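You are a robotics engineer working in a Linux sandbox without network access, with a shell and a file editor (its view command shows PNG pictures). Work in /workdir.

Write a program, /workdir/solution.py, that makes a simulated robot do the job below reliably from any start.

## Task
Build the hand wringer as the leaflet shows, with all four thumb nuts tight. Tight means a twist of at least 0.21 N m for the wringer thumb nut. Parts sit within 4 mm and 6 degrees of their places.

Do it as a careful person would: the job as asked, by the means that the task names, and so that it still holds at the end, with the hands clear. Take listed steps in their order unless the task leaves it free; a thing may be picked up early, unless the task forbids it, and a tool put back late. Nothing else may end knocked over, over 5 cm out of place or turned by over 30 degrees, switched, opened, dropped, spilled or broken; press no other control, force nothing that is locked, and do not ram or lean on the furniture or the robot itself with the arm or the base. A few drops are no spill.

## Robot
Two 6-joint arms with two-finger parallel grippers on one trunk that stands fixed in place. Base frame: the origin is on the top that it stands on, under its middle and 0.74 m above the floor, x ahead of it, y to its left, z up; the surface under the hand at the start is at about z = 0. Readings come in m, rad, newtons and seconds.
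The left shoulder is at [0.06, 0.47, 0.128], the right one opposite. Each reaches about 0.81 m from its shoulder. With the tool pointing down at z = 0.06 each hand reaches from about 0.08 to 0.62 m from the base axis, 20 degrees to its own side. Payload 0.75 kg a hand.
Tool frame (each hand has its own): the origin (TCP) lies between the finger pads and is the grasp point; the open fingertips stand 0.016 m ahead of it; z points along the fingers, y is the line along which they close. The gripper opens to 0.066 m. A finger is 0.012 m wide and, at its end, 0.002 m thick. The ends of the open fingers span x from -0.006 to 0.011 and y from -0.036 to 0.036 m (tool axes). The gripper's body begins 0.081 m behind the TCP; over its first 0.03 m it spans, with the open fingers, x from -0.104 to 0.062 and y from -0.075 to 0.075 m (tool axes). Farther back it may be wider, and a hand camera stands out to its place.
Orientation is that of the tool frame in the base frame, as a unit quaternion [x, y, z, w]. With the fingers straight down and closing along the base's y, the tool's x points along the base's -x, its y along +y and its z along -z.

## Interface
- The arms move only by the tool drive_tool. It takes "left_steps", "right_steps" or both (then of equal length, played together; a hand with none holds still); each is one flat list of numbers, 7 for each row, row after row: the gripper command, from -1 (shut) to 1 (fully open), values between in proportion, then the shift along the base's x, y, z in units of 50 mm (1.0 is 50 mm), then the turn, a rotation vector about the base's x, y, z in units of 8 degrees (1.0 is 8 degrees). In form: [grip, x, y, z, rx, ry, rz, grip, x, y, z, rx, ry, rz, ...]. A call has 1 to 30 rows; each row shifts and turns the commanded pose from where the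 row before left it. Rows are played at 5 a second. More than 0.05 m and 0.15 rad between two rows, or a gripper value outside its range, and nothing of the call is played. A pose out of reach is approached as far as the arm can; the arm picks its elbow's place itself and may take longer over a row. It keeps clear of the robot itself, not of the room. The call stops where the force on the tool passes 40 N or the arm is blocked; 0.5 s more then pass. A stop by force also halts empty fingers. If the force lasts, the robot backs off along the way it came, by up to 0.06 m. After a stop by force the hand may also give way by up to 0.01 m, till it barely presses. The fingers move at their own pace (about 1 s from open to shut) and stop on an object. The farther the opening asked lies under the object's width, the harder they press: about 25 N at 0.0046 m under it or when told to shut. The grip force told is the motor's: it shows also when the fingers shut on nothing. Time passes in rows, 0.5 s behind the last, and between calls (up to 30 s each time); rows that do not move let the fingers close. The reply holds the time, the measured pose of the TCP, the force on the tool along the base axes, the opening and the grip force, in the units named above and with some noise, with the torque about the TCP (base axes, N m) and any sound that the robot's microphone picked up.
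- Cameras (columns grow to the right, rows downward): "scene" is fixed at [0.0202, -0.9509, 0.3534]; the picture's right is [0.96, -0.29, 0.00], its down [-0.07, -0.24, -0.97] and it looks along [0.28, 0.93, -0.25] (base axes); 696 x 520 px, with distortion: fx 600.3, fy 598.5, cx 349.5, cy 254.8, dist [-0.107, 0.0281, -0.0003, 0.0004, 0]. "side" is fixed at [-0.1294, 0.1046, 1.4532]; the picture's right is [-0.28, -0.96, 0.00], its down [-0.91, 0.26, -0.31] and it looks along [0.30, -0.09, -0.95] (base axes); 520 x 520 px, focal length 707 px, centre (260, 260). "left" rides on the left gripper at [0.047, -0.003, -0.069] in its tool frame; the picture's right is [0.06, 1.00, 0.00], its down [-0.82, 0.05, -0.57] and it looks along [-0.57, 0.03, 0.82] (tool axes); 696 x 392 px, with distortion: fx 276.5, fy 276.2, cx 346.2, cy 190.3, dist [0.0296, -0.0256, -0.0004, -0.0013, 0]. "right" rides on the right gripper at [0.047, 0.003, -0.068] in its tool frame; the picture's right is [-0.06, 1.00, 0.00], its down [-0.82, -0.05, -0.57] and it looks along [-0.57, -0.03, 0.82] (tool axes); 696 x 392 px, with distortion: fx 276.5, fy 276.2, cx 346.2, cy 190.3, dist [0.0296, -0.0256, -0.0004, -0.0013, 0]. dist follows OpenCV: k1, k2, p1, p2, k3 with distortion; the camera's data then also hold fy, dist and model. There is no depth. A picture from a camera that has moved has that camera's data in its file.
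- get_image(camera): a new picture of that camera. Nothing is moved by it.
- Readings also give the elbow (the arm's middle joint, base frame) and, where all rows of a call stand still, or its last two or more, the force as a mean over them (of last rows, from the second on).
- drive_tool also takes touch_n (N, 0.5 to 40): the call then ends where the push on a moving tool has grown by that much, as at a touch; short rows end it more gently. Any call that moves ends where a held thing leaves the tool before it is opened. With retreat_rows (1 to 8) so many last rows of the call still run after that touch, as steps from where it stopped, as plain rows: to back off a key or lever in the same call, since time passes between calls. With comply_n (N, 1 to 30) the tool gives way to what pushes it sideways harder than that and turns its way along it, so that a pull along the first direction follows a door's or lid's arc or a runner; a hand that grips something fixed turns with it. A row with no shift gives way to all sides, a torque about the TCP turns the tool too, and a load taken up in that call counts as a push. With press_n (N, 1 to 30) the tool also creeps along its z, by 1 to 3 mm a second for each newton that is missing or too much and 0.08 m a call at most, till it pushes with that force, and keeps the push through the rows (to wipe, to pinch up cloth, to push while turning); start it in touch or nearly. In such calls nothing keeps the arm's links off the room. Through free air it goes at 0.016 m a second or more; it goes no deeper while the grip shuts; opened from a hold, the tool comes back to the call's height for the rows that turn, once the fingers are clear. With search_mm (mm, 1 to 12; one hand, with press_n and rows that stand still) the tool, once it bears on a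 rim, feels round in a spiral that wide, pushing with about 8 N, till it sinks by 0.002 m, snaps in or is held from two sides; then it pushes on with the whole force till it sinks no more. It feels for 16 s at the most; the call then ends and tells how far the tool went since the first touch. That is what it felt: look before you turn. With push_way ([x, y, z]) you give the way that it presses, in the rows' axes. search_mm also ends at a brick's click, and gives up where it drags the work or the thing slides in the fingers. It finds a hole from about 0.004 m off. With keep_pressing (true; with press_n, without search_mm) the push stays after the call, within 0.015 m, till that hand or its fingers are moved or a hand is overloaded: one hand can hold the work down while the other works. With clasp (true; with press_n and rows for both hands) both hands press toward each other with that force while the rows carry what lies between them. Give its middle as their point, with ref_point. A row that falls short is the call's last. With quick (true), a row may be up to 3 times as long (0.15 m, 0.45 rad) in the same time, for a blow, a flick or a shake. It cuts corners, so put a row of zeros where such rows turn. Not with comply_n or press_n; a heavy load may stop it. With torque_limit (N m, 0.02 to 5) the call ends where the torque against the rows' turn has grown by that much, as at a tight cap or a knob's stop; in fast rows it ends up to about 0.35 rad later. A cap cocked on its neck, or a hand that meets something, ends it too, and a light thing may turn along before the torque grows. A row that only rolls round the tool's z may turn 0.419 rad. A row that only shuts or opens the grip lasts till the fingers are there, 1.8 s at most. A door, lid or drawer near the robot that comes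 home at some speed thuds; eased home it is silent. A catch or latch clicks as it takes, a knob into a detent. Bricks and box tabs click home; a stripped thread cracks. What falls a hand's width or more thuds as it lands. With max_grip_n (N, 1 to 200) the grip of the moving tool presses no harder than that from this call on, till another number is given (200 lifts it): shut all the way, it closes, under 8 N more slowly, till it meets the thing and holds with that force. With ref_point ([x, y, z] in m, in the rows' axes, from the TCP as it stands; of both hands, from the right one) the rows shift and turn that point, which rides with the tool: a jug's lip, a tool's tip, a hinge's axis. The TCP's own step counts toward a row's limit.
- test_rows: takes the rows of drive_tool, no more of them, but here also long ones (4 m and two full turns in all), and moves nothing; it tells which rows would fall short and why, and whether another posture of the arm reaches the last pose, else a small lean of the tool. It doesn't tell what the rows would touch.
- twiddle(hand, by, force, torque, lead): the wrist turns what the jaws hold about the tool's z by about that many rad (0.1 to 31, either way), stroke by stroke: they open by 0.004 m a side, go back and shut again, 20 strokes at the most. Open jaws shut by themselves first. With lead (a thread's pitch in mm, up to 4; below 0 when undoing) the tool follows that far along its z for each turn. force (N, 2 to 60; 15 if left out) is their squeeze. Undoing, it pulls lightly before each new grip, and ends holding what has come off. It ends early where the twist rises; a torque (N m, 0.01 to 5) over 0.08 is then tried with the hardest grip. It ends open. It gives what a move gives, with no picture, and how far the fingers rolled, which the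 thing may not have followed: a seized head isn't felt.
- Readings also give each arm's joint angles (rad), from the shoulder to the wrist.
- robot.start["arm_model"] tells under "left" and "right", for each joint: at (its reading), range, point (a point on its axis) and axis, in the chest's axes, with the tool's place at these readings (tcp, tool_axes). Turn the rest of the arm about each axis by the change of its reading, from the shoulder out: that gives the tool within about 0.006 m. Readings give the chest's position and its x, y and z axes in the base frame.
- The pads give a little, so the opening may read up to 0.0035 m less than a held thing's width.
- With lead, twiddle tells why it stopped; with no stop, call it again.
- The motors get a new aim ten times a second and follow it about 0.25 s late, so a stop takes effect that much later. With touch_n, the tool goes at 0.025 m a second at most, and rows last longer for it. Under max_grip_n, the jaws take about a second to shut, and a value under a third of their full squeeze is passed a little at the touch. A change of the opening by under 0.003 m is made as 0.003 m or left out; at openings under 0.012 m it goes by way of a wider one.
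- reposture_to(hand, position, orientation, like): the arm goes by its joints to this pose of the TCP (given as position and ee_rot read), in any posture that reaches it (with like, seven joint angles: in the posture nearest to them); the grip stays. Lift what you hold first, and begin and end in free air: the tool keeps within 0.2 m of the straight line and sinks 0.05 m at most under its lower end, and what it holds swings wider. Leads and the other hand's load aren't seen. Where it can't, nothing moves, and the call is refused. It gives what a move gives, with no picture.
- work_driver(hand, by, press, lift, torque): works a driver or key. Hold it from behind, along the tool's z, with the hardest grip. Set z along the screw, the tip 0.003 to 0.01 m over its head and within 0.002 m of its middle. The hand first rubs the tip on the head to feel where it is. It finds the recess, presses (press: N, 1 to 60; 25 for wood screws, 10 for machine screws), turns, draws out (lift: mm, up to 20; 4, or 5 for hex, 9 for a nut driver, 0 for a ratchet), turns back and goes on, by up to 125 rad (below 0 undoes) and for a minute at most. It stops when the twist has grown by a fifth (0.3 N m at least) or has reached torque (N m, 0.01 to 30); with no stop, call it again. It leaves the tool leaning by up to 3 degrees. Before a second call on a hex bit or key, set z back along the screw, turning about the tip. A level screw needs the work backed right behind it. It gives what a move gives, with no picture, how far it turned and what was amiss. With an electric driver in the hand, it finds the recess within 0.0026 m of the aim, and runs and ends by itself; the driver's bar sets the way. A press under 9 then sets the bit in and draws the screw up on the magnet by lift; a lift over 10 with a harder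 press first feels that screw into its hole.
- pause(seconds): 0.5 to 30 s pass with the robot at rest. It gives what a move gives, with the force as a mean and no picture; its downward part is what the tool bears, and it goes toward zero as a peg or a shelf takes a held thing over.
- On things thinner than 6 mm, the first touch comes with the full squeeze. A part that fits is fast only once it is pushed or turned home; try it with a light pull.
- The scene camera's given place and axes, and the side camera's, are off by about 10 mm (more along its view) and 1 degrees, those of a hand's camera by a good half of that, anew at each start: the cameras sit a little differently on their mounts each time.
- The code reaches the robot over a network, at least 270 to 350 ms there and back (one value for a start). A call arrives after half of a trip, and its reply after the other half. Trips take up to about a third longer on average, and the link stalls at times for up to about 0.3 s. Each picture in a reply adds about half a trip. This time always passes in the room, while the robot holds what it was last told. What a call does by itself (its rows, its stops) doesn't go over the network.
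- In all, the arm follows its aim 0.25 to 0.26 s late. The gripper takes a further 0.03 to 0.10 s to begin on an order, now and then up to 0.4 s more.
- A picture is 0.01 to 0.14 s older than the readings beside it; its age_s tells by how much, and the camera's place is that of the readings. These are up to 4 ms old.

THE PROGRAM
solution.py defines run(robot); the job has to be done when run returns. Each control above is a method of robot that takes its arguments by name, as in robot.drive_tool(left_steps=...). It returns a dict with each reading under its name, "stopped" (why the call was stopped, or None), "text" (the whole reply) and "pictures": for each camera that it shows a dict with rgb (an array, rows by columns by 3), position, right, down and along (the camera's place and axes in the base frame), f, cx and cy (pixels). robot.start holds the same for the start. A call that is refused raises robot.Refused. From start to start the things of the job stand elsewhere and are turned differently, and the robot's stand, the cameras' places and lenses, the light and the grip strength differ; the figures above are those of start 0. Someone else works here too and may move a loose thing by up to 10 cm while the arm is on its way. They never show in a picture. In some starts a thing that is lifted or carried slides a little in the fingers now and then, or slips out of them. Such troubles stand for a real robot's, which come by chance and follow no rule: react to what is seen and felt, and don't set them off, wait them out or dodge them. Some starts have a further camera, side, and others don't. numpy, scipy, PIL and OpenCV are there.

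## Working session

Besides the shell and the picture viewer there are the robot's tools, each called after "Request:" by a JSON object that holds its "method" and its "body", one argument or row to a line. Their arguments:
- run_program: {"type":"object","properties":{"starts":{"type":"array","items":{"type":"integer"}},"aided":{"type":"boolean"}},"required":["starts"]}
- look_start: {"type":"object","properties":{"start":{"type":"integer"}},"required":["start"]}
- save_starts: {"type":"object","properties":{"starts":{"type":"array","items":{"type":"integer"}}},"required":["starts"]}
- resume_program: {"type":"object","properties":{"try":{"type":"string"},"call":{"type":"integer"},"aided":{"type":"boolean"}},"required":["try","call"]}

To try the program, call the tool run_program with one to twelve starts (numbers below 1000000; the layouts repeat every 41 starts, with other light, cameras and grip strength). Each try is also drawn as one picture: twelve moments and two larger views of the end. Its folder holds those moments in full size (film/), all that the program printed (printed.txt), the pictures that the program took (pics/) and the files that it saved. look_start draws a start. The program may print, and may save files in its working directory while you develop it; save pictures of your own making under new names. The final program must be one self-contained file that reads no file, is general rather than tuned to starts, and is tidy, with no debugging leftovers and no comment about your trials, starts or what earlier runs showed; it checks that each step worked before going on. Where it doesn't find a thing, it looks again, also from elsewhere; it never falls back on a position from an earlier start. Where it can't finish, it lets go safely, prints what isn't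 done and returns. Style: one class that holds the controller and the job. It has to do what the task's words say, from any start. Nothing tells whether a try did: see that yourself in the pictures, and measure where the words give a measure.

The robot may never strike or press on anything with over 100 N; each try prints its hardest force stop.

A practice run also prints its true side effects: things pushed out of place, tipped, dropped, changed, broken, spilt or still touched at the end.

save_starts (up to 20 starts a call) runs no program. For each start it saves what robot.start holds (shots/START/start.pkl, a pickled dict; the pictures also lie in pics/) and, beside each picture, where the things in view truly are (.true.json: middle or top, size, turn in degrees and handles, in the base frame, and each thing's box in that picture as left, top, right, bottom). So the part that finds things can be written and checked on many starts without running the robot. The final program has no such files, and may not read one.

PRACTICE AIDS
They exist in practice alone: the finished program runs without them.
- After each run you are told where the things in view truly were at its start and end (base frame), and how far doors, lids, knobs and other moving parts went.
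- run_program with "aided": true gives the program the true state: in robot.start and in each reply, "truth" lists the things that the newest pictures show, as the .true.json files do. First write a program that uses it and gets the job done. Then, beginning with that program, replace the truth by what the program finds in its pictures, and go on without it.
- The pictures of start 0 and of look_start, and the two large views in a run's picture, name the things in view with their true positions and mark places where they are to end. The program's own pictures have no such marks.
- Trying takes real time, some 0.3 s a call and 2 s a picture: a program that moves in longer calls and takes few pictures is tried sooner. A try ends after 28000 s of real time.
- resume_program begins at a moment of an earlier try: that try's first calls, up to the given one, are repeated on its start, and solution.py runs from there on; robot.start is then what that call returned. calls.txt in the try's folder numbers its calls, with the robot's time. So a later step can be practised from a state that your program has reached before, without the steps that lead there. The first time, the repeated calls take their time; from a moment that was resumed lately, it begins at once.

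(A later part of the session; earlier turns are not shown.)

```bash
cd /workdir; cat src/d_arm.py src/e_fingers.py src/f_calib.py src/g_search.py src/h_parts.py
```

```text
# ---------------------------------------------------------------- arm kinematics

def make_arm(start, hand):
    """An arm's measures, from the model that the robot gives: waist, shoulder, elbow and a three-joint wrist."""
    model = start['arm_model'][hand]
    mirror = model['axis'][0][2]
    signs = np.array([mirror, 1, 1, mirror, 1, mirror])
    points, at = np.array(model['point']), signs * np.array(model['at'])[MOVING_JOINTS]
    upper = points[3] - points[1]
    outward = np.cos(at[0]) * upper[0] + np.sin(at[0]) * upper[1]
    return Record(hand=hand, side=1 if hand == 'left' else -1, signs=signs,
                  limits=np.array(model['range'])[MOVING_JOINTS],
                  shoulder=points[1] + start['chest position'], bend=np.arctan2(outward, upper[2]) - at[1],
                  upper=np.linalg.norm(upper), fore=np.linalg.norm(points[5] - points[3]),
                  last=np.linalg.norm(np.array(model['tcp']) - points[5]))


def spun(axis, angles):
    """Rotations about the y (1) or z (2) axis, for any array of angles."""
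    matrix = np.zeros(np.shape(angles) + (3, 3))
    matrix[..., axis, axis] = 1
    matrix[..., axis - 2, axis - 2] = matrix[..., axis - 1, axis - 1] = np.cos(angles)
    matrix[..., axis - 1, axis - 2], matrix[..., axis - 2, axis - 1] = np.sin(angles), -np.sin(angles)
    return matrix


def linkage(arm, joints):
    """Elbow, wrist, joint axes and tool pose for one or many sets of joint angles."""
    q = np.moveaxis(np.asarray(joints, float), -1, 0)
    waist = spun(2, q[0])
    fore = waist @ spun(1, q[1] + q[2])
    rolled = fore @ spun(2, q[3])
    axes = rolled @ spun(1, q[4]) @ spun(2, q[5])
    elbow = arm.shoulder + arm.upper * (waist @ spun(1, q[1] + arm.bend))[..., 2]
    wrist = elbow + arm.fore * fore[..., 2]
    hinges = np.stack([waist[..., 2], waist[..., 1], waist[..., 1], fore[..., 2], rolled[..., 1], axes[..., 2]], -2)
    return Record(elbow=elbow, wrist=wrist, hinges=hinges, tool=frame(wrist + arm.last * axes[..., 2], axes))


def joints_for(arm, poses):
    """Joint angles for one or many tool poses, elbow up, and by how much (rad) they stay within the arm's range."""
    reach = poses[..., :3, 3] - arm.last * poses[..., :3, 2] - arm.shoulder
    span = np.linalg.norm(reach, axis=-1)
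    cosine = (span ** 2 - arm.upper ** 2 - arm.fore ** 2) / (2 * arm.upper * arm.fore)
    fold = np.arccos(np.clip(cosine, -1, 1))
    waist = np.arctan2(reach[..., 1], reach[..., 0])
    lean = np.arccos(reach[..., 2] / span) - np.arctan2(arm.fore * np.sin(fold), arm.upper + arm.fore * np.cos(fold))
    rest = np.swapaxes(spun(2, waist) @ spun(1, lean + fold), -1, -2) @ poses[..., :3, :3]
    joints = np.stack([waist, lean - arm.bend, fold + arm.bend, np.arctan2(rest[..., 1, 2], rest[..., 0, 2]),
                       np.arccos(np.clip(rest[..., 2, 2], -1, 1)), np.arctan2(rest[..., 2, 1], -rest[..., 2, 0])], -1)
    spare = np.minimum(joints - arm.limits[:, 0], arm.limits[:, 1] - joints).min(-1)
    return joints, np.min([spare, fold - 0.2 - np.maximum(cosine - 1, 0), joints[..., 4] - 0.25,
                           2.2 - abs(joints[..., 3])], axis=0)


def gravity_torques(arm, joints, load=0.0):
    """Roughly what gravity asks of each joint (N m), with a load (kg) at the fingers."""
    links = linkage(arm, joints)
    tip = links.tool[..., :3, 3]
    pivots = np.stack([links.elbow * 0 + arm.shoulder] * 2 + [links.elbow] + [links.wrist] * 3, -2)
    masses = (((arm.shoulder + links.elbow) / 2, 0.8, 2), ((links.elbow + links.wrist) / 2, 0.6, 3),
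              (0.55 * links.wrist + 0.45 * tip, 0.8, 6), (tip, load, 6))
    return sum(mass * (np.arange(6) < borne) * (np.cross(centre[..., None, :] - pivots, -9.81 * Z) * links.hinges).sum(-1)
               for centre, mass, borne in masses)


# ---------------------------------------------------------------- the fingers in the hand's own camera

FINGER_OUTLINE = np.array([(16.2, 18.0, -20), (9.7, 0, 16), (-0.7, 0, 16), (-13.6, 3.5, -20)]) * MM


def finger_outlines(width):
    return [(FINGER_OUTLINE + Y * width / 2) * (1, side, 1) for side in (-1, 1)]


def mask_fingers(view, tool, width):
    mask = np.zeros(view.framed.shape, np.uint8)
    for outline in finger_outlines(width):
        outer, near, far, inner = project(view, carry(tool, outline))
        outer, inner = near + 900 * unit(outer - near), far + 900 * unit(inner - far)
        cv2.fillPoly(mask, [np.round([outer, near, far, inner, outer + inner - far]).astype(np.int32)], 1)
    view.usable = view.framed & (cv2.dilate(mask, np.ones((7, 7))) == 0)


def find_camera_mount(views, stated, width):
    """Where the camera truly sits on the tool, from the fingers' outline in the mean of several pictures."""
    view = Record(**{**vars(views[0]), 'pose': stated, 'usable': views[0].framed,
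                     'rgb': sum(each.rgb for each in views) / len(views)})
    points, along = [], []
    for side, outline in zip((-1, 1), finger_outlines(width)):
        for start, end, count in zip(outline, outline[1:], (16, 8, 16)):
            points.append(start + (end - start) * np.linspace(0.1, 0.9, count)[:, None])
            along.append(np.tile(unit(end - start) * side, (count, 1)))
    fingers = Record(points=np.concatenate(points), along=np.concatenate(along), is_hole=np.zeros(80, bool),
                     boxes=[], cylinders=[], spacing=2 * MM)
    edges = visible_edges(view, fingers, frame())
    shade = np.log(cv2.GaussianBlur(view.rgb.sum(2), (0, 0), 1.5) + 20)
    best = (-1, None)
    for depth in range(-30, 31, 2):
        shifts = np.array([(a, b, depth) for a in range(-16, 17) for b in range(-18, 19)]) * MM @ stated[:3, :3].T
        pixels = project(view, edges.points + shifts[:, None])
        steps = sample(shade, pixels + 3 * edges.normals) - sample(shade, pixels - 3 * edges.normals)
        scores = abs(np.clip(steps, -1, 1).mean(1))
        best = max(best, (scores.max(), tuple(shifts[scores.argmax()])))
    fit = fit_pose(view, fingers, frame(best[1]), firmness(10, 0.3), believed=frame())
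    return inverse(fit.pose) @ stated


# ---------------------------------------------------------------- where the hands truly are

# An arm's errors: offsets of its joints (rad), how they bend under torque (rad / N m), and a step of the camera's mount.
ERROR_SPREAD = np.r_[0.01, 0.01, 0.012, 0.03, 0.03, 0.05, 1e-6, 0.001, 0.0015, 0.004, 0.004, 1e-6,
                     [0.5 * MM] * 3, [0.005] * 3]


def true_joints(arm, joints, errors):
    return joints + errors[:6] + errors[6:12] * gravity_torques(arm, joints)


def true_tool(arm, joints):
    return linkage(arm, true_joints(arm, joints, arm.errors)).tool


def readings_for(arm, poses):
    """The joint readings at which the tool truly takes the poses, and how far they stay within the arm's range."""
    wanted, spare = joints_for(arm, poses)
    joints = wanted - (true_joints(arm, wanted, arm.errors) - wanted)
    return joints, np.minimum(spare, joints[..., 2] - arm.bend - 0.17)


def camera_mount(arm, errors):
    """The camera's pose on the tool; the step turns it about the fingertips, whose place in the picture is well known."""
    return frame(errors[12:15], turn(errors[15:18])) @ arm.mount


def make_sighting(arm, view, fit):
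    """What a fit of the station in one view tells about the arm."""
    back = np.kron(np.eye(2), view.pose[:3, :3].T)
    firm = back @ fit.firmness @ back.T
    firm = firm @ np.linalg.inv(np.eye(6) + np.linalg.inv(firmness(0.6, 0.08)) @ firm)
    values, vectors = np.linalg.eigh((firm + firm.T) / 2)
    return Record(arm=arm, joints=view.joints, seen=inverse(view.pose) @ fit.pose,
                  root=(vectors * np.sqrt(np.maximum(values, 0))).T)


def calibrate(arms, sightings, station):
    """Fits both arms' errors and the station's place to all sightings; returns the station's pose."""
    spread = np.r_[ERROR_SPREAD, ERROR_SPREAD, 0.1, 0.1, 0.1]

    def placed(values):
        return frame((values[36], values[37], MAT_TOP), turn(Z * values[38]))

    def misfits(values):
        rows = [(values - np.r_[np.zeros(36), start[36:]]) / spread]
        for arm, errors in zip(arms, (values[:18], values[18:36])):
            own = [each for each in sightings if each.arm is arm]
            if own:
                tools = linkage(arm, true_joints(arm, np.array([each.joints for each in own]), errors)).tool
                expected = np.linalg.inv(tools @ camera_mount(arm, errors)) @ placed(values)
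                steps = step_between(expected, np.array([each.seen for each in own]))
                rows.append(np.einsum('nij,nj->ni', np.array([each.root for each in own]), steps).ravel())
        return np.concatenate(rows)

    start = np.r_[arms[0].errors, arms[1].errors, station[:2, 3], np.radians(heading(station[:, 0]))]
    values = least_squares(misfits, start, x_scale=spread, loss='soft_l1', f_scale=2.5, max_nfev=12).x
    arms[0].errors, arms[1].errors = values[:18], values[18:36]
    return placed(values)


# ---------------------------------------------------------------- searching a picture for a shape

def edge_field(view):
    """How marked an edge runs through each pixel, as a vector at twice the edge's angle."""
    if not hasattr(view, 'field'):
        smooth = cv2.GaussianBlur(view.rgb, (0, 0), 0.8)
        across, down = (cv2.Sobel(smooth, cv2.CV_32F, *order, scale=0.125) for order in ((1, 0), (0, 1)))
        level = contrast(across, smooth)[0], contrast(down, smooth)[0]
        rising, falling = (contrast((across + sign * down) * np.float32(0.5 ** 0.5), smooth)[0] for sign in (1, -1))
        field = np.dstack([level[0] ** 2 - level[1] ** 2, rising ** 2 - falling ** 2])
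        field *= (view.usable / (level[0] ** 2 + level[1] ** 2 + 0.035 ** 2))[..., None]
        view.field = cv2.GaussianBlur(field, (0, 0), 1.2)
    return view.field


def match_shape(view, shape, pose, likeness, reach):
    """Slides a shape over the picture by up to reach (m): its best level shift and how well colour and edges agree."""
    corners = project(view, carry(pose, np.concatenate(shape.hulls)))
    depth = (pose[:3, 3] - view.pose[:3, 3]) @ view.pose[:3, 2]
    slide = int(reach * view.focal[0] / max(depth, 0.05)) + 1
    bounds = np.array(view.usable.shape[::-1])
    corner = np.maximum(corners.min(0) - 5, -slide).astype(int)
    size = np.minimum(corners.max(0) + 6, bounds + slide).astype(int) - corner
    if depth < 0.03 or size.min() < 4:
        return pose, -1.0
    body = silhouette(view, shape, pose, corner, tuple(size))
    rim = cv2.dilate(body, np.ones((7, 7))) - body
    template = np.zeros(body.shape + (3,), np.float32)
    template[..., 0] = body / max(body.sum(), 1) - rim / max(rim.sum(), 1)
    eye = carry(inverse(pose), view.pose[:3, 3])
    points, along, _ = edge_samples(shape, eye)
    facing = ~blocked(shape, points, eye)
    pixels = project(view, carry(pose, points[facing]))
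    run = (project(view, carry(pose, points[facing] + along[facing] * 0.1 * MM)) - pixels) @ (1, 1j)
    column, row = np.round(pixels - corner).astype(int).T
    within = (column >= 0) & (column < size[0]) & (row >= 0) & (row < size[1])
    doubled = (-run ** 2 / (abs(run) + 1e-9) / (abs(run).sum() + 1e-9))[within]
    np.add.at(template, (row[within], column[within]), np.c_[0 * doubled.real, doubled.real, doubled.imag] * 1.5)
    window = np.zeros((size[1] + 2 * slide, size[0] + 2 * slide, 3), np.float32)
    low, high = np.maximum(corner - slide, 0), np.minimum(corner + size + slide, bounds)
    source = np.s_[low[1]:high[1], low[0]:high[0]]
    low, high = low - corner + slide, high - corner + slide
    window[low[1]:high[1], low[0]:high[0]] = np.dstack([likeness[source], edge_field(view)[source]])
    _, score, _, place = cv2.minMaxLoc(cv2.matchTemplate(window, template, cv2.TM_CCORR))
    middle = point_at_height(view, project(view, pose[:3, 3]) + place - slide, pose[2, 3])
    return frame(middle, pose[:3, :3]), score


# ---------------------------------------------------------------- the wringer and its parts (mm)
# The station's frame lies on the mat under the middle of the wringer's base: x to the rear, y along the rollers.

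ROD_X, ROD_Y, ROD_TOP = 28.0, 98.4, 166.4
ROD_PLACES = [(x, y) for y in (ROD_Y, -ROD_Y) for x in (ROD_X, -ROD_X)]
PLATE_TOP, PEDESTAL_TOP = 14.6, 55.8
PAD = np.array([3, 0, 9]) * MM
FULL_OPENING = 66 * MM


def bearing_block(y, bottom, top, lower_notch, upper_notch):
    return [(-40, -5.8, y - 10, y + 10, bottom, top), (5.8, 40, y - 10, y + 10, bottom, top),
            (-5.8, 5.8, y - 10, y + 10, bottom + lower_notch, top - upper_notch)]


def bores(places, levels, radius=4.6):
    return [((x, y, level), 2, radius) for x, y in places for level in levels]


STATION = make_shape(
    [(-60, 60, -121.3, 121.3, 0, PLATE_TOP), (-63.8, -60, -50.2, 50.2, 5.5, PLATE_TOP),
     (-47.3, -44.9, -59.8, 59.8, PLATE_TOP, 17.2), (44.9, 47.3, -59.8, 59.8, PLATE_TOP, 17.2),
     *bearing_block(ROD_Y, PLATE_TOP, PEDESTAL_TOP, 0, 5.6), *bearing_block(-ROD_Y, PLATE_TOP, PEDESTAL_TOP, 0, 5.6)],
    [((x, y, (PEDESTAL_TOP + 165) / 2), 2, 3.9, 165 - PEDESTAL_TOP) for x, y in ROD_PLACES],
    bores(ROD_PLACES, [145.3], 3.9) + bores(ROD_PLACES, [ROD_TOP], 2.95), spacing=5)
MAT = make_shape([(-235, 100, -430, 430, -9, 0)], spacing=10)
FIXTURES = make_shape([(x - 17, x + 17, y - 7, y + 7, 0, 44) for x in (-180, -100) for y in (194, 386)],
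                      [((-100, -200 - 55 * k, 4), 2, 4, 8) for k in range(4)], spacing=4)
LEAFLET = make_shape([(0, 5, -215, 215, 0, 310)], spacing=30)
LEAFLET_POSE = frame((0.105, 0, -MAT_TOP), turn(Y * np.radians(29.5)))
ROBOT_FEET = make_shape([], [((0, 0, 250), 2, 60, 500), ((60, 470, 70), 2, 90, 140), ((60, -470, 70), 2, 90, 140)], spacing=30)
UNSEEN_CLUTTER = make_shape([(150, 700, -600, 600, 185, 195), (580, 590, -600, 600, 195, 330)], spacing=50)

FINGER = [(-3, 11.5, 0, 4, 10, 16), (-6, 12.5, 0, 7.5, 3, 10), (-9, 14, 0, 12, -7, 3), (-14, 17, 1, 18, -20, -7),
          (-21, 22, 3, 23, -36, -20), (-27, 27, 4, 27, -79, -36)]
PALM = make_shape([(-23, 23, -76, 76, -102, -79), (23, 64, -14, 14, -102, -80), (40, 64, -14, 14, -80, -66),
                   (-112, -23, -27, 27, -150, -100), (-35, 35, -35, 35, -220, -102)], spacing=50)


@cache
def fingers_at(width_mm):
    return make_shape([(x0, x1, *sorted((side * (y0 + width_mm / 2), side * (y1 + width_mm / 2))), z0, z1)
                       for x0, x1, y0, y1, z0, z1 in FINGER for side in (-1, 1)], spacing=50)


def spins(axis, count, flip=None):
    """Turns about an axis in equal steps; with flip, each also after a half turn about that second axis."""
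    turns = [turn(axis * 2 * np.pi * k / count) for k in range(count)]
    return frame(axes=np.array(turns + ([] if flip is None else [each @ turn(flip * np.pi) for each in turns])))


def grasps_about(closing, approach, width, points, pitches, shallower=(0,), cost=0.0):
    """Grasps across a width: pads on one of the points (or short of it), the approach pitched about the closing line."""
    found = []
    for point, pitch, short, side in product(np.array(points, float), pitches, shallower, (1, -1)):
        z = turn(closing * np.radians(pitch)) @ approach
        axes = np.c_[np.cross(side * closing, z), side * closing, z]
        found.append(Record(pose=frame((point - short * z) * MM - axes @ PAD, axes), width=width * MM,
                            cost=cost + 0.1 * short + np.linalg.norm(point - points[0]) / 40))
    return found


def make_kind(name, shape, colour, symmetries, grasps, places, way_in, squeeze=25.0, rests=(Z,), mass=0.03):
    """A kind of part. Its rests are the directions in it that may point up as it lies; its way in leads to its places."""
    return Record(name=name, shape=shape, colour=colour, symmetries=symmetries, grasps=grasps, squeeze=squeeze, mass=mass,
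                  places=frame(np.array(places) * MM), way_in=np.array(way_in) * MM,
                  rests=[swing(up, Z) if up @ Z > -0.5 else turn(X * np.pi) for up in rests])


def over_rods(bottom):
    return [(0, 0, ROD_TOP - bottom + 16), (0, 0, ROD_TOP - bottom + 4)]


NEAR_UPRIGHT = (0, 7.5, -7.5, 15, -15, 22.5, -22.5, 30, -30, 37.5, -37.5, 45, -45)
ALL_ROUND = NEAR_UPRIGHT + tuple(range(60, 301, 15))
ROLLER = [((0, 0, 0), 1, 19.9, 138.6), ((0, 0, 0), 1, 9, 174)]
BLOCK_BORES = [(-ROD_X, 0), (ROD_X, 0)]

PAN = make_kind(
    'drip pan',
    make_shape([(-41.6, 41.6, -85.1, 85.1, -8.5, -7), (-41.6, -40.2, -85.1, 85.1, -7, 6.9), (40.2, 41.6, -85.1, 85.1, -7, 6.9),
                (-40.2, 40.2, -85.1, -83.7, -7, 6.9), (-40.2, 40.2, 83.7, 85.1, -7, 6.9)],
               [((x, 0, 6.9), 1, 1.6, 168) for x in (-40.9, 40.9)] + [((0, y, 6.9), 0, 1.6, 81) for y in (-84.4, 84.4)], spacing=4),
    'white', spins(Z, 2), grasps_about(X, -Z, 3, [(41, y, 4) for y in (0, 15, -15, 30, -30)], NEAR_UPRIGHT),
    [(0, 0, PLATE_TOP + 8.5)], [(-125, 0, 55), (0, 0, 55), (0, 0, 45)])
DRIVE_ROLLER = make_kind(
    'drive roller', make_shape([], ROLLER + [((0, -10, 0), 1, 5, 244), ((0, -132, 0), 1, 28.5, 12)], spacing=4),
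    'cream', spins(Y, 24), grasps_about(X, -Z, 40, [(0, -15, -2), (0, 0, -2)], NEAR_UPRIGHT),
    [(0, 0, 55.2)], [(0, 0, 132), (0, 0, 12)])
TALL_BLOCK = make_kind(
    'tall bearing block', make_shape(bearing_block(0, -20.3, 20.3, 5.5, 5.5), [], bores(BLOCK_BORES, (-20.3, 20.3))),
    'tan', spins(Z, 2, X),
    grasps_about(Y, -Z, 20, [(0, 0, 0), (14, 0, 0), (-14, 0, 0)], NEAR_UPRIGHT + (60, -60, 75, -75, 90), (4, 8, 12))
    + grasps_about(Z, -Y, 41, [(15, 0, 0), (-15, 0, 0)], NEAR_UPRIGHT + (60, -60, 75, -75, 90), (0, 4), 0.5),
    [(0, y, 76.3) for y in (ROD_Y, -ROD_Y)], over_rods(PEDESTAL_TOP), rests=(Z, X, Y))
PRESSURE_ROLLER = make_kind(
    'pressure roller', make_shape([], ROLLER + [((0, 0, 0), 1, 5, 224)], spacing=4),
    'cream', spins(Y, 24, Z), grasps_about(X, -Z, 40, [(0, 0, -2)], NEAR_UPRIGHT),
    [(0, 0, 96.3)], [(0, 0, 91), (0, 0, 12)])
SHORT_BLOCK = make_kind(
    'short bearing block', make_shape(bearing_block(0, -9.8, 9.8, 5.4, 0), [], bores(BLOCK_BORES, (-9.8, 9.8))),
    'brown', spins(Z, 2),
    grasps_about(Y, -Z, 20, [(0, 0, 0), (14, 0, 0), (-14, 0, 0)], ALL_ROUND, (1, 4, 7))
    + grasps_about(Z, -Y, 20, [(15, 0, 0), (-15, 0, 0)], range(0, 360, 15), (1, 4), 0.5),
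    [(0, y, 106.8) for y in (ROD_Y, -ROD_Y)], over_rods(96.8), rests=(Z, X, Y, -Z))
BUFFER = make_kind(
    'rubber buffer', make_shape([], [((0, 0, 0), 2, 8.9, 17.6), ((0, 0, 0), 2, 4.6, 19.6)], spacing=2),
    'red', spins(Z, 24, X), grasps_about(Y, -Z, 18, [(0, 0, 0)], NEAR_UPRIGHT + (60, -60, 75, -75, 90), (1, 3, 5)),
    [(x, y, 126.8) for x, y in ROD_PLACES], over_rods(116.8), squeeze=12.0, rests=(Z, X))
YOKE = make_kind(
    'yoke', make_shape([(-40, 40, 85.6, 111, -9.7, -0.3), (-40, 40, -111, -85.6, -9.7, -0.3), (-14.8, 14.8, -85.6, 85.6, -9.2, 9.2)], [],
                       bores(ROD_PLACES, (-9.7, -0.3)), spacing=4),
    'green', spins(Z, 2), grasps_about(X, -Z, 30, [(0, 0, 0), (0, 12, 0), (0, -12, 0)], NEAR_UPRIGHT, (1, 4)),
    [(0, 0, 146.8)], over_rods(136.8))
NUT = make_kind(
    'thumb nut', make_shape([], [((0, 0, 2), 2, 13.5, 11), ((0, 0, -5.5), 2, 8, 4)],
                            bores([(0, 0)], (-7.5, 7.5), 4.25), spacing=2),
    'brass', spins(Z, 24), grasps_about(Y, -Z, 27.5, [(0, 0, 2)], ALL_ROUND, (0, 2, 4)),
    [(x, y, 154.3) for x, y in ROD_PLACES], over_rods(146.8), rests=(Z, X, -Z))
LEAFLET_ORDER = (PAN, DRIVE_ROLLER, TALL_BLOCK, PRESSURE_ROLLER, SHORT_BLOCK, BUFFER, YOKE, NUT)
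```

```bash
cd /workdir; cat src/i_room.py src/j_plan.py src/k_find.py
```

```text
# ---------------------------------------------------------------- keeping clear of things

AMPLE = 15 * MM


def probes_of(shape):
    if not hasattr(shape, 'probes'):
        shape.probes = surface_points(shape, min(max(1.3 * shape.spacing, 4 * MM), 16 * MM)).astype(np.float32)
    return shape.probes


def make_room(things, station):
    """What a hand must not touch: points on all the things, and the table with its mat."""
    points = [carry(each.pose, probes_of(each.shape)) for each in things]
    return Record(points=np.concatenate(points).astype(np.float32), from_base=inverse(station))


def hand_bodies(width, held=None):
    """The solids that ride on a tool, with their poses on it."""
    fingers = fingers_at(int(round(width / MM)))
    return [Record(shape=fingers, pose=frame()), Record(shape=PALM, pose=frame())] + ([held] if held else [])


def height_over_ground(room, points):
    return np.minimum(points[..., 2], distance_to(MAT, carry(room.from_base, points)))


def clearance(room, bodies, tool):
    """The smallest gap, up to an ample one, between the room and the bodies at this pose of the tool."""
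    least = AMPLE
    for body in bodies:
        pose, shape = tool @ body.pose, body.shape
        points = carry(inverse(pose).astype(np.float32), room.points)
        for axis in (2, 0, 1):
            points = points[abs(2 * points[:, axis] - shape.low[axis] - shape.high[axis])
                            < shape.high[axis] - shape.low[axis] + 2 * least]
        if len(points):
            least = min(least, distance_to(shape, points).min())
        least = min(least, height_over_ground(room, carry(pose, shape.corners)).min())
    return least


def line_between(start, end, spacing):
    """Poses along a straight way, the start left out; a turn counts as its arc at 0.15 m."""
    step = step_between(start, end)
    count = max(1, int(np.ceil(max(np.linalg.norm(step[:3]), 0.15 * np.linalg.norm(step[3:])) / spacing)))
    return np.array([nudged(start, step * (k + 1) / count) for k in range(count)])


def joint_line(arm, start, end, spacing):
    """Joint angles along a straight way in joint space, the start left out, with about this spacing of the tool."""
    tools = linkage(arm, np.linspace(start, end, 9)).tool
    steps = step_between(tools[:-1], tools[1:])
    longest = max(np.linalg.norm(steps[:, :3], axis=1).max(), 0.25 * np.linalg.norm(steps[:, 3:], axis=1).max())
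    return np.linspace(start, end, max(1, int(np.ceil(8 * longest / spacing))) + 1)[1:]


def find_route(room, arm, bodies, start, goal):
    """Corners in joint space of a free way to the goal, lifting the hand as little as needed; None if there is none."""
    ends = true_tool(arm, np.array([start, goal]))
    gaps = np.array([clearance(room, bodies, each) for each in ends])

    @cache
    def is_free(a, b):
        for tool in true_tool(arm, joint_line(arm, np.array(a), np.array(b), 14 * MM)):
            away = np.linalg.norm(ends[:, :3, 3] - tool[:3, 3], axis=1)
            if clearance(room, bodies, tool) < min(AMPLE, *(gaps + 0.2 * away)) - 1.5 * MM:
                return False
        return True

    def lifted(joints, by):
        return np.clip(joints + by * np.array([0, -1, 0, 0, 1, 0]), arm.limits[:, 0] + 0.1, arm.limits[:, 1] - 0.1)

    lifts = sorted(product((0, 0.12, 0.25, 0.42, 0.6), repeat=2), key=sum)
    detours = [(lifted(start, a) if a else start, lifted(goal, b) if b else goal) for a, b in lifts]
    scatter = np.random.default_rng(0).normal(0, (0.15, 0.1, 0.15, 0.1, 0.1, 0.1), (60, 2, 6))
    detours += [(lifted(start + a, 0.3), lifted(goal + b, 0.3)) for a, b in scatter]
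    for first, second in detours:
        corners = [tuple(each) for each in (start, first, second, goal)]
        if joints_for(arm, linkage(arm, np.array(corners[1:3])).tool)[1].min() > -0.05:
            if all(corners[k] == corners[k + 1] or is_free(corners[k], corners[k + 1]) for k in (0, 2, 1)):
                return [np.array(b) for a, b in zip(corners, corners[1:]) if a != b]
    return None


# ---------------------------------------------------------------- choosing grasps and places to look from

PICK_BACK, PLACE_BACK, LIFT = 55 * MM, 30 * MM, 35 * MM
PICK_GAP, PLACE_GAP = 6 * MM, 3 * MM


def shifted(poses, offset):
    return frame(poses[..., :3, 3] + offset, poses[..., :3, :3])


def backed_off(tools, distance):
    return shifted(tools, -distance * tools[..., :3, 2])


def posture_costs(arm, tools, way, back):
    """How awkward tool poses are, along with the way to them and back from them; infinite where out of reach."""
    costs = np.full(tools.shape[:-2], np.inf)
    steep = tools[..., 2, 2] < -0.48
    tools = tools[steep]
    joints, spare = readings_for(arm, tools)
    for each in [backed_off(tools, back)] + [shifted(tools, offset) for offset in way]:
        other, other_spare = readings_for(arm, each)
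        spare = np.where(abs(other - joints).max(-1) < 1.5, np.minimum(spare, other_spare), -1)
    looking_down = -tools[:, 2, :3] @ arm.mount[:3, 2]
    costs[steep] = np.where(spare > 0, 2.0 * (1 + tools[:, 2, 2]) + 0.6 * (1 - looking_down)
                            + 12 * np.maximum(0.35 - spare, 0) ** 2 + 0.02 * joints[:, 5] ** 2, np.inf)
    return costs


def crowding(room, tool, width, way, back):
    """How tight it gets for the hand at a pose, on its way there and on its way back; infinite where it would touch."""
    corners = [tool] + [shifted(tool, offset) for offset in way[::-1]]
    path = [tool[None], line_between(tool, backed_off(tool, back), 16 * MM)]
    bodies, least = hand_bodies(width), AMPLE
    for each in np.concatenate(path + [line_between(a, b, 28 * MM) for a, b in zip(corners, corners[1:])]):
        least = min(least, clearance(room, bodies, each))
        if least < 1.2 * MM:
            return np.inf
    return 1.2 * max(0, 1 - least / (5 * MM)) ** 2


def cheapest(estimates, cost_of, tries):
    """The least cost and its index, where no cost is under its estimate; options with good estimates are tried first."""
    best = (np.inf, 0)
    for index in np.argsort(estimates)[:tries]:
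        if estimates[index] + 0.1 >= best[0]:
            break
        best = min(best, (cost_of(index), index))
    return best


def make_approach(arm, room, poses, grasps, way, back, gap, extra=0.0):
    """The ways to bring the hand to a part at one of some poses: an estimate for each grasp, and the best for one."""
    tools = poses @ np.array([each.pose for each in grasps])[:, None]
    estimates = posture_costs(arm, tools, way, back) + extra

    @cache
    def best_with(g):
        width = grasps[g].width + 2 * gap
        return cheapest(estimates[g], lambda k: estimates[g, k] + crowding(room, tools[g, k], width, way, back), 16)

    return Record(tools=tools, estimates=estimates.min(1), best_with=best_with)


def plan_transfer(arm, kind, pose, pick_room, place_room, goal):
    """The best grasp for one hand to take a part from its pose to one of a goal's poses; None if there is none."""
    grasps = goal.grasps
    pick = make_approach(arm, pick_room, pose @ kind.symmetries, grasps, [LIFT * Z], PICK_BACK, PICK_GAP)
    grasps_left = [each for each, estimate in zip(grasps, pick.estimates) if estimate < np.inf]
    if not grasps_left:
        return None
    index = np.flatnonzero(pick.estimates < np.inf)
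    place = make_approach(arm, place_room, goal.poses, grasps_left, goal.way, PLACE_BACK, PLACE_GAP, goal.costs)
    own = np.array([each.cost for each in grasps_left])

    def cost_of(g):
        picking = pick.best_with(index[g])[0]
        return picking if picking == np.inf else own[g] + picking + place.best_with(g)[0]

    cost, g = cheapest(own + pick.estimates[index] + place.estimates, cost_of, 250)
    if cost == np.inf:
        return None
    tool = pick.tools[index[g], pick.best_with(index[g])[1]]
    return Record(cost=cost, arm=arm, goal=goal, grasp=inverse(pose) @ tool, width=grasps_left[g].width,
                  target=goal.poses[place.best_with(g)[1]] @ grasps_left[g].pose @ inverse(tool) @ pose)


LOOKING_AXES = np.array([turn(np.radians(tilt) * yawed(azimuth) @ X) @ yawed(roll) @ np.diag([-1.0, 1, -1])
                         for tilt in (0, 15, 30, 45, 58) for azimuth in range(0, 360 if tilt else 1, 22)
                         for roll in range(0, 360, 30)])


def viewpoints(arm, points, distance, direction):
    """Joint angles from which the hand's camera sees the points past the fingers, the best along the direction first."""
    rays = LOOKING_AXES @ unit(30 * MM * Z - arm.mount[:3, 3])
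    middle = (points.min(0) + points.max(0)) / 2
    tools = frame(middle - distance * rays - LOOKING_AXES @ arm.mount[:3, 3], LOOKING_AXES)
    joints, spare = readings_for(arm, tools)
    on_tool = (points - tools[:, None, :3, 3]) @ LOOKING_AXES
    hidden = 1 - is_usable(arm.window, project(arm.window, on_tool.reshape(-1, 3))).reshape(len(tools), -1).mean(1)
    costs = (12 * np.sum((rays - unit(direction)) ** 2, axis=1) + 5 * hidden + 12 * np.maximum(0.3 - spare, 0) ** 2
             + 0.3 * np.linalg.norm(joints - arm.joints, axis=1))
    return [joints[k] for k in np.argsort(costs) if spare[k] > 0]


def patch_around(centre, half):
    return np.array([np.add(centre, (x, y, 0)) for x, y in product(np.linspace(-half, half, 5), repeat=2)])


# ---------------------------------------------------------------- finding things in pictures

def greenness(view):
    red, green, _ = view.rgb.transpose(2, 0, 1)
    return (np.clip(((green - red) / (green + red + 20) - 0.03) / 0.06, 0, 1) * view.usable).astype(np.float32)


def search_station(view, pose, reach):
    likeness = greenness(view)
    for slide, yaws in ((reach, (-10, -5, 0, 5, 10)), (0.02, (-2, 0, 2))):
        pose, score = max((match_shape(view, STATION, frame(pose[:3, 3], yawed(yaw) @ pose[:3, :3]), likeness, slide)
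                           for yaw in yaws), key=lambda each: each[1])
    return pose, score


def fit_station(view, pose):
    """The best of several fits, since the base's many parallel edges can catch a single one."""
    belief, scatter = firmness(20, 4), np.random.default_rng(0).normal(0, [4 * MM] * 3 + [0.02] * 3, (6, 6))
    best = max((fit_pose(view, STATION, pose, belief, reach=reach) for reach in (5, 16)), key=lambda fit: fit.support)
    for step in scatter:
        best = max(best, fit_pose(view, STATION, nudged(best.pose, step), belief, reach=8), key=lambda fit: fit.support)
    return best
```

```bash
cd /workdir; cat src/y_job.py; echo ------; cat dev.py; echo ------; cat vis.py; echo -----; cat solution.py; echo -----; cat truth.py; cat models.py | head -60
```

```text
# ---------------------------------------------------------------- the job

FRICTION = np.array([5, 2, 7, 2.3, 2, 4.5]) * 1e-3
LOAD_FRICTION = np.array([0, 1.7, 0, 0, 0, 0]) * 1e-3
SAG = np.array([0, 3, 3, 12, 12, 0]) * 1e-3
FREE_PACE, CARRY_PACE, NEAR_PACE, TOUCH_PACE = 36 * MM, 24 * MM, 10 * MM, 3 * MM


class Setback(Exception):
    """A step did not work out and has to be done again."""


class Wringer:
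    def __init__(self, robot):
        self.robot = robot
        self.arms = [make_arm(robot.start, hand) for hand in ('left', 'right')]
        self.station, self.sightings, self.parts = None, [], []
        self.read(robot.start)
        for arm in self.arms:
            arm.window = make_view(robot.start['pictures'][arm.hand])
            arm.stated = inverse(arm.read) @ arm.window.pose
            self.set_mount(arm, arm.stated)
            arm.errors, arm.drag, arm.held, arm.opening = np.zeros(18), np.zeros(6), None, FULL_OPENING
            arm.command, arm.is_unsure = self.command_for(arm, arm.joints), True
            arm.home = joints_for(arm, frame((0.26, 0.43 * arm.side, 0.3), np.diag([-1.0, 1, -1])))[0]

    # ------------------------------------------------------------ driving the arms

    def read(self, reply):
        for arm in self.arms:
            arm.read = frame(reply[arm.hand + '_position'], Rotation.from_quat(reply[arm.hand + '_ee_rot']).as_matrix())
            arm.joints, arm.width = joints_for(arm, arm.read)[0], reply[arm.hand + '_width']
        return reply

    @staticmethod
    def command_for(arm, joints):
        """The pose to command so that the soft joints come to rest at these angles, given the way they last moved."""
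        torques = gravity_torques(arm, joints, arm.held.part.kind.mass if arm.held else 0)
        return linkage(arm, joints + arm.drag * (FRICTION + LOAD_FRICTION * abs(torques)) - SAG * torques).tool

    def drive(self, arm, rows, **options):
        grip = 2 * min(arm.opening / FULL_OPENING, 1) - 1
        steps = [float(value) for row in rows for value in (grip, *row[:3] / 0.05, *np.degrees(row[3:]) / 8)]
        return self.read(self.robot.drive_tool(**{arm.hand + '_steps': steps}, **options))

    def follow(self, arm, path, trust=0.5, **options):
        """Drives along joint angles, a row each. What is then missing corrects the belief about the command by trust."""
        rows, before = [], arm.joints
        for joints in path:
            arm.drag, before = np.clip(arm.drag + (joints - before) / 0.002, -1, 1), joints
            aim = self.command_for(arm, joints)
            step, arm.command = step_between(arm.command, aim), aim
            count = int(max(np.linalg.norm(step[:3]) / 0.048, np.linalg.norm(step[3:]) / 0.14)) + 1
            rows += [step / count] * count
        rows.append(np.zeros(6))
        for first in range(0, len(rows), 30):
            reply = self.drive(arm, rows[first:first + 30], **options)
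            if reply['stopped']:
                arm.command, arm.is_unsure = self.command_for(arm, arm.joints), True
                raise Setback(f'the {arm.hand} arm was stopped: {reply["stopped"]}')
        if trust:
            missing = step_between(arm.command, self.command_for(arm, arm.joints))
            arm.command, arm.is_unsure = nudged(arm.command, missing * (1 if arm.is_unsure else trust)), False

    def tool(self, arm):
        return true_tool(arm, arm.joints)

    def glide(self, arm, pose, pace=NEAR_PACE, trust=0.5, **options):
        """Moves the tool along a straight line."""
        path, spare = readings_for(arm, line_between(self.tool(arm), pose, pace))
        if spare.min() < -0.06 or abs(np.diff(np.r_[[arm.joints], path], axis=0)).max() > 0.8:
            raise Setback(f'a straight way is out of the {arm.hand} arm\'s reach')
        self.follow(arm, path, trust, **options)

    def settle(self, arm, pose, run_up, tolerance=0.5 * MM):
        """Brings the tool exactly to a pose: by the same short run of all joints, till friction is allowed for."""
        target = readings_for(arm, pose)[0]
        run = target - readings_for(arm, shifted(pose, run_up))[0]
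        start = target - np.where(run < 0, -1, 1) * np.maximum(abs(run), 0.007)
        for _ in range(4):
            self.follow(arm, [*joint_line(arm, arm.joints, start, NEAR_PACE), start,
                              *joint_line(arm, start, target, 5 * MM)], trust=0.9)
            missing = step_between(self.tool(arm), pose)
            if np.linalg.norm(missing[:2]) < tolerance and np.linalg.norm(missing[2:] * (1, 0.2, 0.2, 0.2)) < 2 * MM:
                break

    def room(self, arm, without=None):
        """What this arm has to keep clear of."""
        other = self.arms[arm is self.arms[0]]
        things = [Record(shape=ROBOT_FEET, pose=frame())]
        things += [Record(shape=body.shape, pose=self.tool(other) @ body.pose) for body in hand_bodies(other.width)]
        if self.station is None:
            return make_room(things + [Record(shape=UNSEEN_CLUTTER, pose=frame())], frame())
        things += [Record(shape=shape, pose=self.station @ pose)
                   for shape, pose in ((STATION, frame()), (FIXTURES, frame()), (LEAFLET, LEAFLET_POSE))]
        things += [each for each in self.parts if each is not without and not (arm.held and arm.held.part is each)]
        return make_room(things, self.station)

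    def travel(self, arm, goals):
        """Moves through free air to the first of some sets of joint angles that there is a way to."""
        room, bodies = self.room(arm), hand_bodies(arm.width, arm.held)
        for goal in goals:
            route = find_route(room, arm, bodies, arm.joints, goal)
            if route is not None:
                pace = CARRY_PACE if arm.held else FREE_PACE
                return self.follow(arm, [joints for start, end in zip([arm.joints] + route, route)
                                         for joints in joint_line(arm, start, end, pace)])
        raise Setback(f'there is no free way for the {arm.hand} arm')

    def make_way_for(self, arm):
        other = self.arms[arm is self.arms[0]]
        if abs(other.joints - other.home)[:3].max() > 0.1:
            self.travel(other, [other.home])

    def set_opening(self, arm, opening, **options):
        arm.opening = opening
        self.drive(arm, [np.zeros(6)] * 2, **options)

    # ------------------------------------------------------------ looking

    def snap(self, arm):
        view = make_view(self.robot.get_image(camera=arm.hand)['pictures'][arm.hand])
        view.arm, view.joints = arm, joints_for(arm, view.pose @ inverse(arm.stated))[0]
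        view.width = arm.width
        return self.located(view)

    @staticmethod
    def located(view):
        """The view, with its camera where the arm's calibration puts it and without the fingers."""
        tool = true_tool(view.arm, view.joints)
        view.pose = tool @ camera_mount(view.arm, view.arm.errors)
        mask_fingers(view, tool, view.width)
        return view

    @staticmethod
    def set_mount(arm, mount):
        """Notes where the camera sits on the tool, and with that its window between the open fingers."""
        arm.mount = arm.window.pose = mount
        mask_fingers(arm.window, frame(), FULL_OPENING)

    def look_at(self, arm, points, distance, direction=-Z):
        room, bodies = self.room(arm), hand_bodies(FULL_OPENING)
        self.travel(arm, islice((joints for joints in viewpoints(arm, points, distance, np.array(direction, float))
                                 if clearance(room, bodies, true_tool(arm, joints)) >= AMPLE), 3))
        if arm.opening < FULL_OPENING:
            self.set_opening(arm, FULL_OPENING)
        return self.snap(arm)

    def find_station(self):
        arm = self.arms[1]
        self.make_way_for(arm)
        for x, y in product((0.4, 0.28), (0, -0.15, 0.15)):
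            view = self.look_at(arm, patch_around((x, y, 0.05), 0.12), 0.36, (0, 0.5, -1))
            pose, score = search_station(view, frame((x, y, MAT_TOP)), 0.2)
            if score > 0.6:
                return pose
        raise Setback('the base of the wringer is nowhere to be seen')

    def calibrate_hands(self):
        """Finds the station, and from it how the hands and their cameras truly lie."""
        station, views = self.find_station(), []
        for arm in self.arms[::-1]:
            self.make_way_for(arm)
            own = [self.look_at(arm, carry(station, STATION.corners), distance, (ahead, -across * arm.side, -1))
                   for distance, ahead, across in ((0.28, 0, 0.4), (0.28, 0.7, 0.2), (0.42, 0.7, 1.1), (0.4, -0.1, 1.3),
                                                   (0.26, 0, 0.9))]
            self.set_mount(arm, find_camera_mount(own, arm.stated, FULL_OPENING))
            views += own
        fits = [fit_station(view, search_station(self.located(view), station, 0.04)[0]) for view in views]
        for _ in range(3):
            best = {arm.hand: max(fit.support for view, fit in zip(views, fits) if view.arm is arm) for arm in self.arms}
            self.sightings = [make_sighting(view.arm, view, fit) for view, fit in zip(views, fits)
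                              if fit.support > 0.85 * best[view.arm.hand]]
            station = calibrate(self.arms, self.sightings, station)
            fits = [fit_station(self.located(view), station) for view in views]
        self.station = station


------
"""dev helpers used from a throw-away solution.py"""
from vis import *
import time,os
def log(*a): print(*a,file=open('log.txt','a'))
class Dev(Wringer):
    n=0; calls=0
    def read(self,reply):
        self.last=reply; return super().read(reply)
    def follow(self,arm,path,trust=.5,**o):
        un=arm.is_unsure
        super().follow(arm,path,trust,**o)
        e=step_between(linkage(arm,path[-1]).tool,arm.read)
        log('   %s t=%.0f #%d rows %d err'%(arm.hand[0],self.last['t'],self.calls,len(path)),(e[:3]*1e3).round(1),((arm.joints-path[-1])*1e3).round(1),np.array(self.last[arm.hand+'_force']),'w%.1f'%(arm.width*1e3),'U'*un)
        pickle.dump(dict(hand=arm.hand,joints=arm.joints,drag=arm.drag,raw=arm.raw,trust=trust,held=arm.held and arm.held.part.kind.name,n=len(path),want=path[-1]),open('moves.pkl','ab'))
    def drive(self,arm,rows,**o):
        if not hasattr(arm,'raw'): arm.raw=arm.read
        for r in rows: arm.raw=nudged(arm.raw,r)
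        self.calls+=1
        return super().drive(arm,rows,**o)
    def snap(self,arm):
        r=self.robot.get_image(camera=arm.hand); self.truth=r.get('truth'); pic=r['pictures'][arm.hand]
        view=make_view(pic); view.arm,view.joints=arm,joints_for(arm,view.pose@inverse(arm.stated))[0]; view.width=arm.width
        self.n+=1; self.calls+=1; view.n=self.n; log('   view',self.n); self.located(view)
        pickle.dump(dict(pic={k:v for k,v in pic.items()},hand=arm.hand,joints=view.joints,width=arm.width,pose=view.pose,tool=true_tool(arm,view.joints),truth=self.truth,station=self.station,
              parts=[(p.kind.name,p.pose) for p in self.parts],held=arm.held and (arm.held.part.kind.name,arm.held.pose)),open('view%03d.pkl'%self.n,'wb'))
        return view
def loadview(f):
    d=pickle.load(open(f,'rb')); v=make_view(d['pic']); v.pose=d['pose']; mask_fingers(v,d['tool'],d['width']); v.__dict__.update({k:d[k] for k in d if k not in('pic',)}); v.file=f; return v
------
import glob
for f in sorted(glob.glob('/workdir/src/[a-y]_*.py')): exec(compile(open(f).read(),f,'exec'))
import pickle,json
from tile import tile
np.set_printoptions(precision=3,suppress=True,linewidth=200)
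def draw(view,items,scale=2,gamma=0.8,dim=False):
    im=(255*(view.rgb[...,::-1]/255)**gamma).astype(np.uint8)
    if dim: im[~view.usable]//=2; im[~view.usable,0]+=60
    im=cv2.resize(im,None,fx=scale,fy=scale,interpolation=cv2.INTER_CUBIC)
    for px,col in items:
        for p in px:
            if abs(p).max()<5000: cv2.circle(im,tuple(int(v) for v in ((p+.5)*scale-.5)*16),12,col,-1,cv2.LINE_AA,4)
    return im
def around(v,shape,pose,scale=3,size=160,covers=(),text='',extra=(),dim=False):
    c=project(v,pose[:3,3]); im=draw(v,[(visible_edges(v,shape,pose,covers).pixels,(0,255,0)),*extra],scale,dim=dim)
    x,y=(np.clip(c-size/2,0,np.array(v.usable.shape[::-1])-size)*scale).astype(int); im=im[y:y+int(size*scale),x:x+int(size*scale)].copy()
    cv2.putText(im,text,(3,14),0,.45,(255,255,0),1); return im
def loadlog(run):
    L=pickle.load(open(glob.glob('/workdir/runs/%s/log.pkl'%run)[0],'rb')); out=[]; last=None
    for e in L:
        if e[0]=='move': last=e[4]
        if e[0]=='pic':
            v=make_view(e[2]['pictures'][e[1]]); v.hand=e[1]; v.read=e[3] if len(e)>3 and e[3] else last; out.append(v)
    return L[0][1],out
def toolpose(r,h): return frame(r[h+'_position'],Rotation.from_quat(r[h+'_ee_rot']).as_matrix())
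S5=(1,2,3,4,7,13,18,19,24,25,29,33)
-----
import sys; sys.path.insert(0,'/workdir')
from dev import *
def run(robot):
    w=Dev(robot); t0=time.process_time()
    w.calibrate_hands(); log('cpu',time.process_time()-t0,w.station[:3,3],heading(w.station[:,0]),len(w.sightings))
    for A in w.arms: log(A.hand,np.degrees(A.errors[:6]).round(1),(A.errors[12:15]*1e3).round(1),(step_between(A.stated,A.mount)[:3]*1e3).round(1))
    r=[x.root@step_between(inverse(true_tool(x.arm,x.joints)@camera_mount(x.arm,x.arm.errors))@w.station,x.seen) for x in w.sightings]; log('chi',np.mean(np.square(r),1).round(1))
    import truth; os.chdir('/workdir'); T=truth.things(int(cwd.split('start')[-1])); os.chdir(cwd)
    ball=make_shape([],[((0,0,0),2,45,70)])
    w.parts=[Record(kind=PAN,shape=ball,pose=frame(t['centre'])) for t in T]
    for A in w.arms:
        w.make_way_for(A)
        for x,y in ((-.22,.09),(-.1,.11),(.04,.24),(-.1,.28),(-.22,.26),(-.22,.43),(-.1,.44),(.04,.42))[::A.side]:
            w.look_at(A,patch_around(carry(w.station,(x,y*A.side,.01)),.09),.29)
        for t in T:
            c=np.array(t['centre']); big=t['size'][0]>.1
            if (A.side>0)==(big or c[1]>.02):
                try: w.look_at(A,patch_around(c,.08 if big else .04),.25 if big else .17,(.3,-.3*A.side,-1))
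                except Setback as e: log(t['name'],e)
cwd=os.getcwd()
-----
import json,glob,pickle,numpy as np
def things(s):
    out=[]
    for f in sorted(glob.glob(f'shots/{s}/pics/*.true.json')):
        for t in json.load(open(f))['things']:
            if not any(o['name']==t['name'] and o['centre']==t['centre'] for o in out): out.append(t)
    return out
def start(s): return pickle.load(open(f'shots/{s}/start.pkl','rb'))
from vis import *
def station_shape(d):
    D=Record(**d)
    b=[(-D.px,D.px,-D.py,D.py,0,D.pz),(-D.px-D.st,-D.px,-D.sy,D.sy,D.s0,D.s1)]
    if 'm0' in d: b+=[(D.m0,D.m1,D.m2,D.m3,-9,0)]
    c=[];m=[]
    for s in(-1,1):
        y=s*D.ry
        b+=[(-D.bx,-D.nx,y-D.by,y+D.by,D.pz,D.bz),(D.nx,D.bx,y-D.by,y+D.by,D.pz,D.bz),(-D.nx,D.nx,y-D.by,y+D.by,D.pz,D.nz)]
        b+=[(s*D.lx-D.lw,s*D.lx+D.lw,-D.ly,D.ly,D.pz,D.lz)]
        for t in(-1,1):
            c+=[((t*D.rx,y,(D.bz+D.tz1)/2),2,D.rr,D.tz1-D.bz)]; m+=[((t*D.rx,y,D.tz0),2,D.rr),((t*D.rx,y,D.tz2),2,D.tr)]
    return make_shape(b,c,m,spacing=5)
dB=dict(px=60,py=120,pz=15,st=4,sy=50,s0=6,s1=15,ry=99,bx=40,nx=6,by=10,bz=56,nz=50.5,lx=46,lw=1.5,ly=60,lz=17.5,rx=28.2,rr=4,tz0=146.5,tz1=166.3,tz2=167.9,tr=3)
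def dimfit(maker,d,free,obs,rounds=((5,2),(4,1.5),(3,1),(3,.7),(3,.7),(3,.7)),sig=3.0):
    # obs: Records with view,pose,belief,believed,covers
    d=dict(d); d00=dict(d)
    for reach,spread in rounds:
        S=maker(d); Sd=[]
        for k in free:
            for eps in(1e-3,-1e-3):
                S2=maker({**d,k:d[k]+eps})
                if len(S2.points)==len(S.points): break
            Sd.append((S2,eps))
        n=len(free); H=np.eye(n)/sig**2; b=np.array([(d00[k]-d[k])/sig**2 for k in free]); keep=[]
        for o in obs:
            v=o.view; f=fit_pose(v,S,o.pose,o.belief,o.covers,2.5 if reach<4 else 5,o.believed); o.pose=P=f.pose; o.fit=f
            if f.support==0: continue
            e=find_edges(v,visible_edges(v,S,P,o.covers),reach); g,w,J=edge_misfit(v,e,P,spread); w=w/spread**2*.3
            eye=carry(inverse(P),v.pose[:3,3]); K=[]; n0=len(edge_samples(S,eye)[0])
            for S2,eps in Sd:
                p2=edge_samples(S2,eye)[0]
                K.append(((project(v,carry(P,p2[e.index]))-e.pixels)*e.normals).sum(1)/eps if len(p2)==n0 else np.zeros(len(g)))
            K=np.array(K).T; K[abs(K)>50]=0
            A=np.linalg.inv(J.T@(J*w[:,None])+o.belief); Bm=J.T@(K*w[:,None])
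            H+=K.T@(K*w[:,None])-Bm.T@A@Bm; b+=K.T@(w*g)-Bm.T@A@(J.T@(w*g)+o.belief@step_between(P,o.believed)); keep.append((o,A,Bm,f.support))
        x=np.linalg.solve(H,b)*1.3
        for k,dx in zip(free,x): d[k]+=dx
        for o,A,Bm,sc in keep: o.pose=nudged(o.pose,-A@Bm@x)
    sd=np.sqrt(np.diag(np.linalg.inv(H)))
    print('n',len(keep),'support',np.mean([k[3] for k in keep]).round(3),' '.join('%s=%.2f(%.2f)'%(k,d[k],s) for k,s in zip(free,sd)))
    return d
def green(v):
    r,g,b=v.rgb.transpose(2,0,1)
    return (np.clip(((g-r)/(g+r+20)-0.03)/0.06,0,1)*v.usable).astype(np.float32)
def setup(run,S,verbose=False,base_only=None):
    st,V=loadlog(run); V=[v for v in V if v.hand!='scene' and v.hand!='side']; arms={}
    for h in('left','right'):
        A=arms[h]=make_arm(st,h); A.errors=np.zeros(18); A.stated=inverse(toolpose(st,h))@make_view(st['pictures'][h]).pose
        W=[v for v in V if v.hand==h]
        A.mount=find_camera_mount([v for v in W if v.read[h+'_width']>.064][:8],A.stated,.066)
        for v in W:
            v.joints=joints_for(A,v.pose@inverse(A.stated))[0]; v.arm=A; place(v); mask_fingers(v,true_tool(A,v.joints),v.read[h+'_width'])
    B=frame((.42,0,MAT_TOP)); sights=[]; S0=base_only or S
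    def share(v): return (silhouette(v,S0,B)*v.usable).sum()*visible_edges(v,S0,B).share**2
    for h in('right','left'):
        W=sorted([v for v in V if v.hand==h],key=lambda v:-share(v))
        for k,v in enumerate(W):
            place(v); P=B
            if k<2:
```

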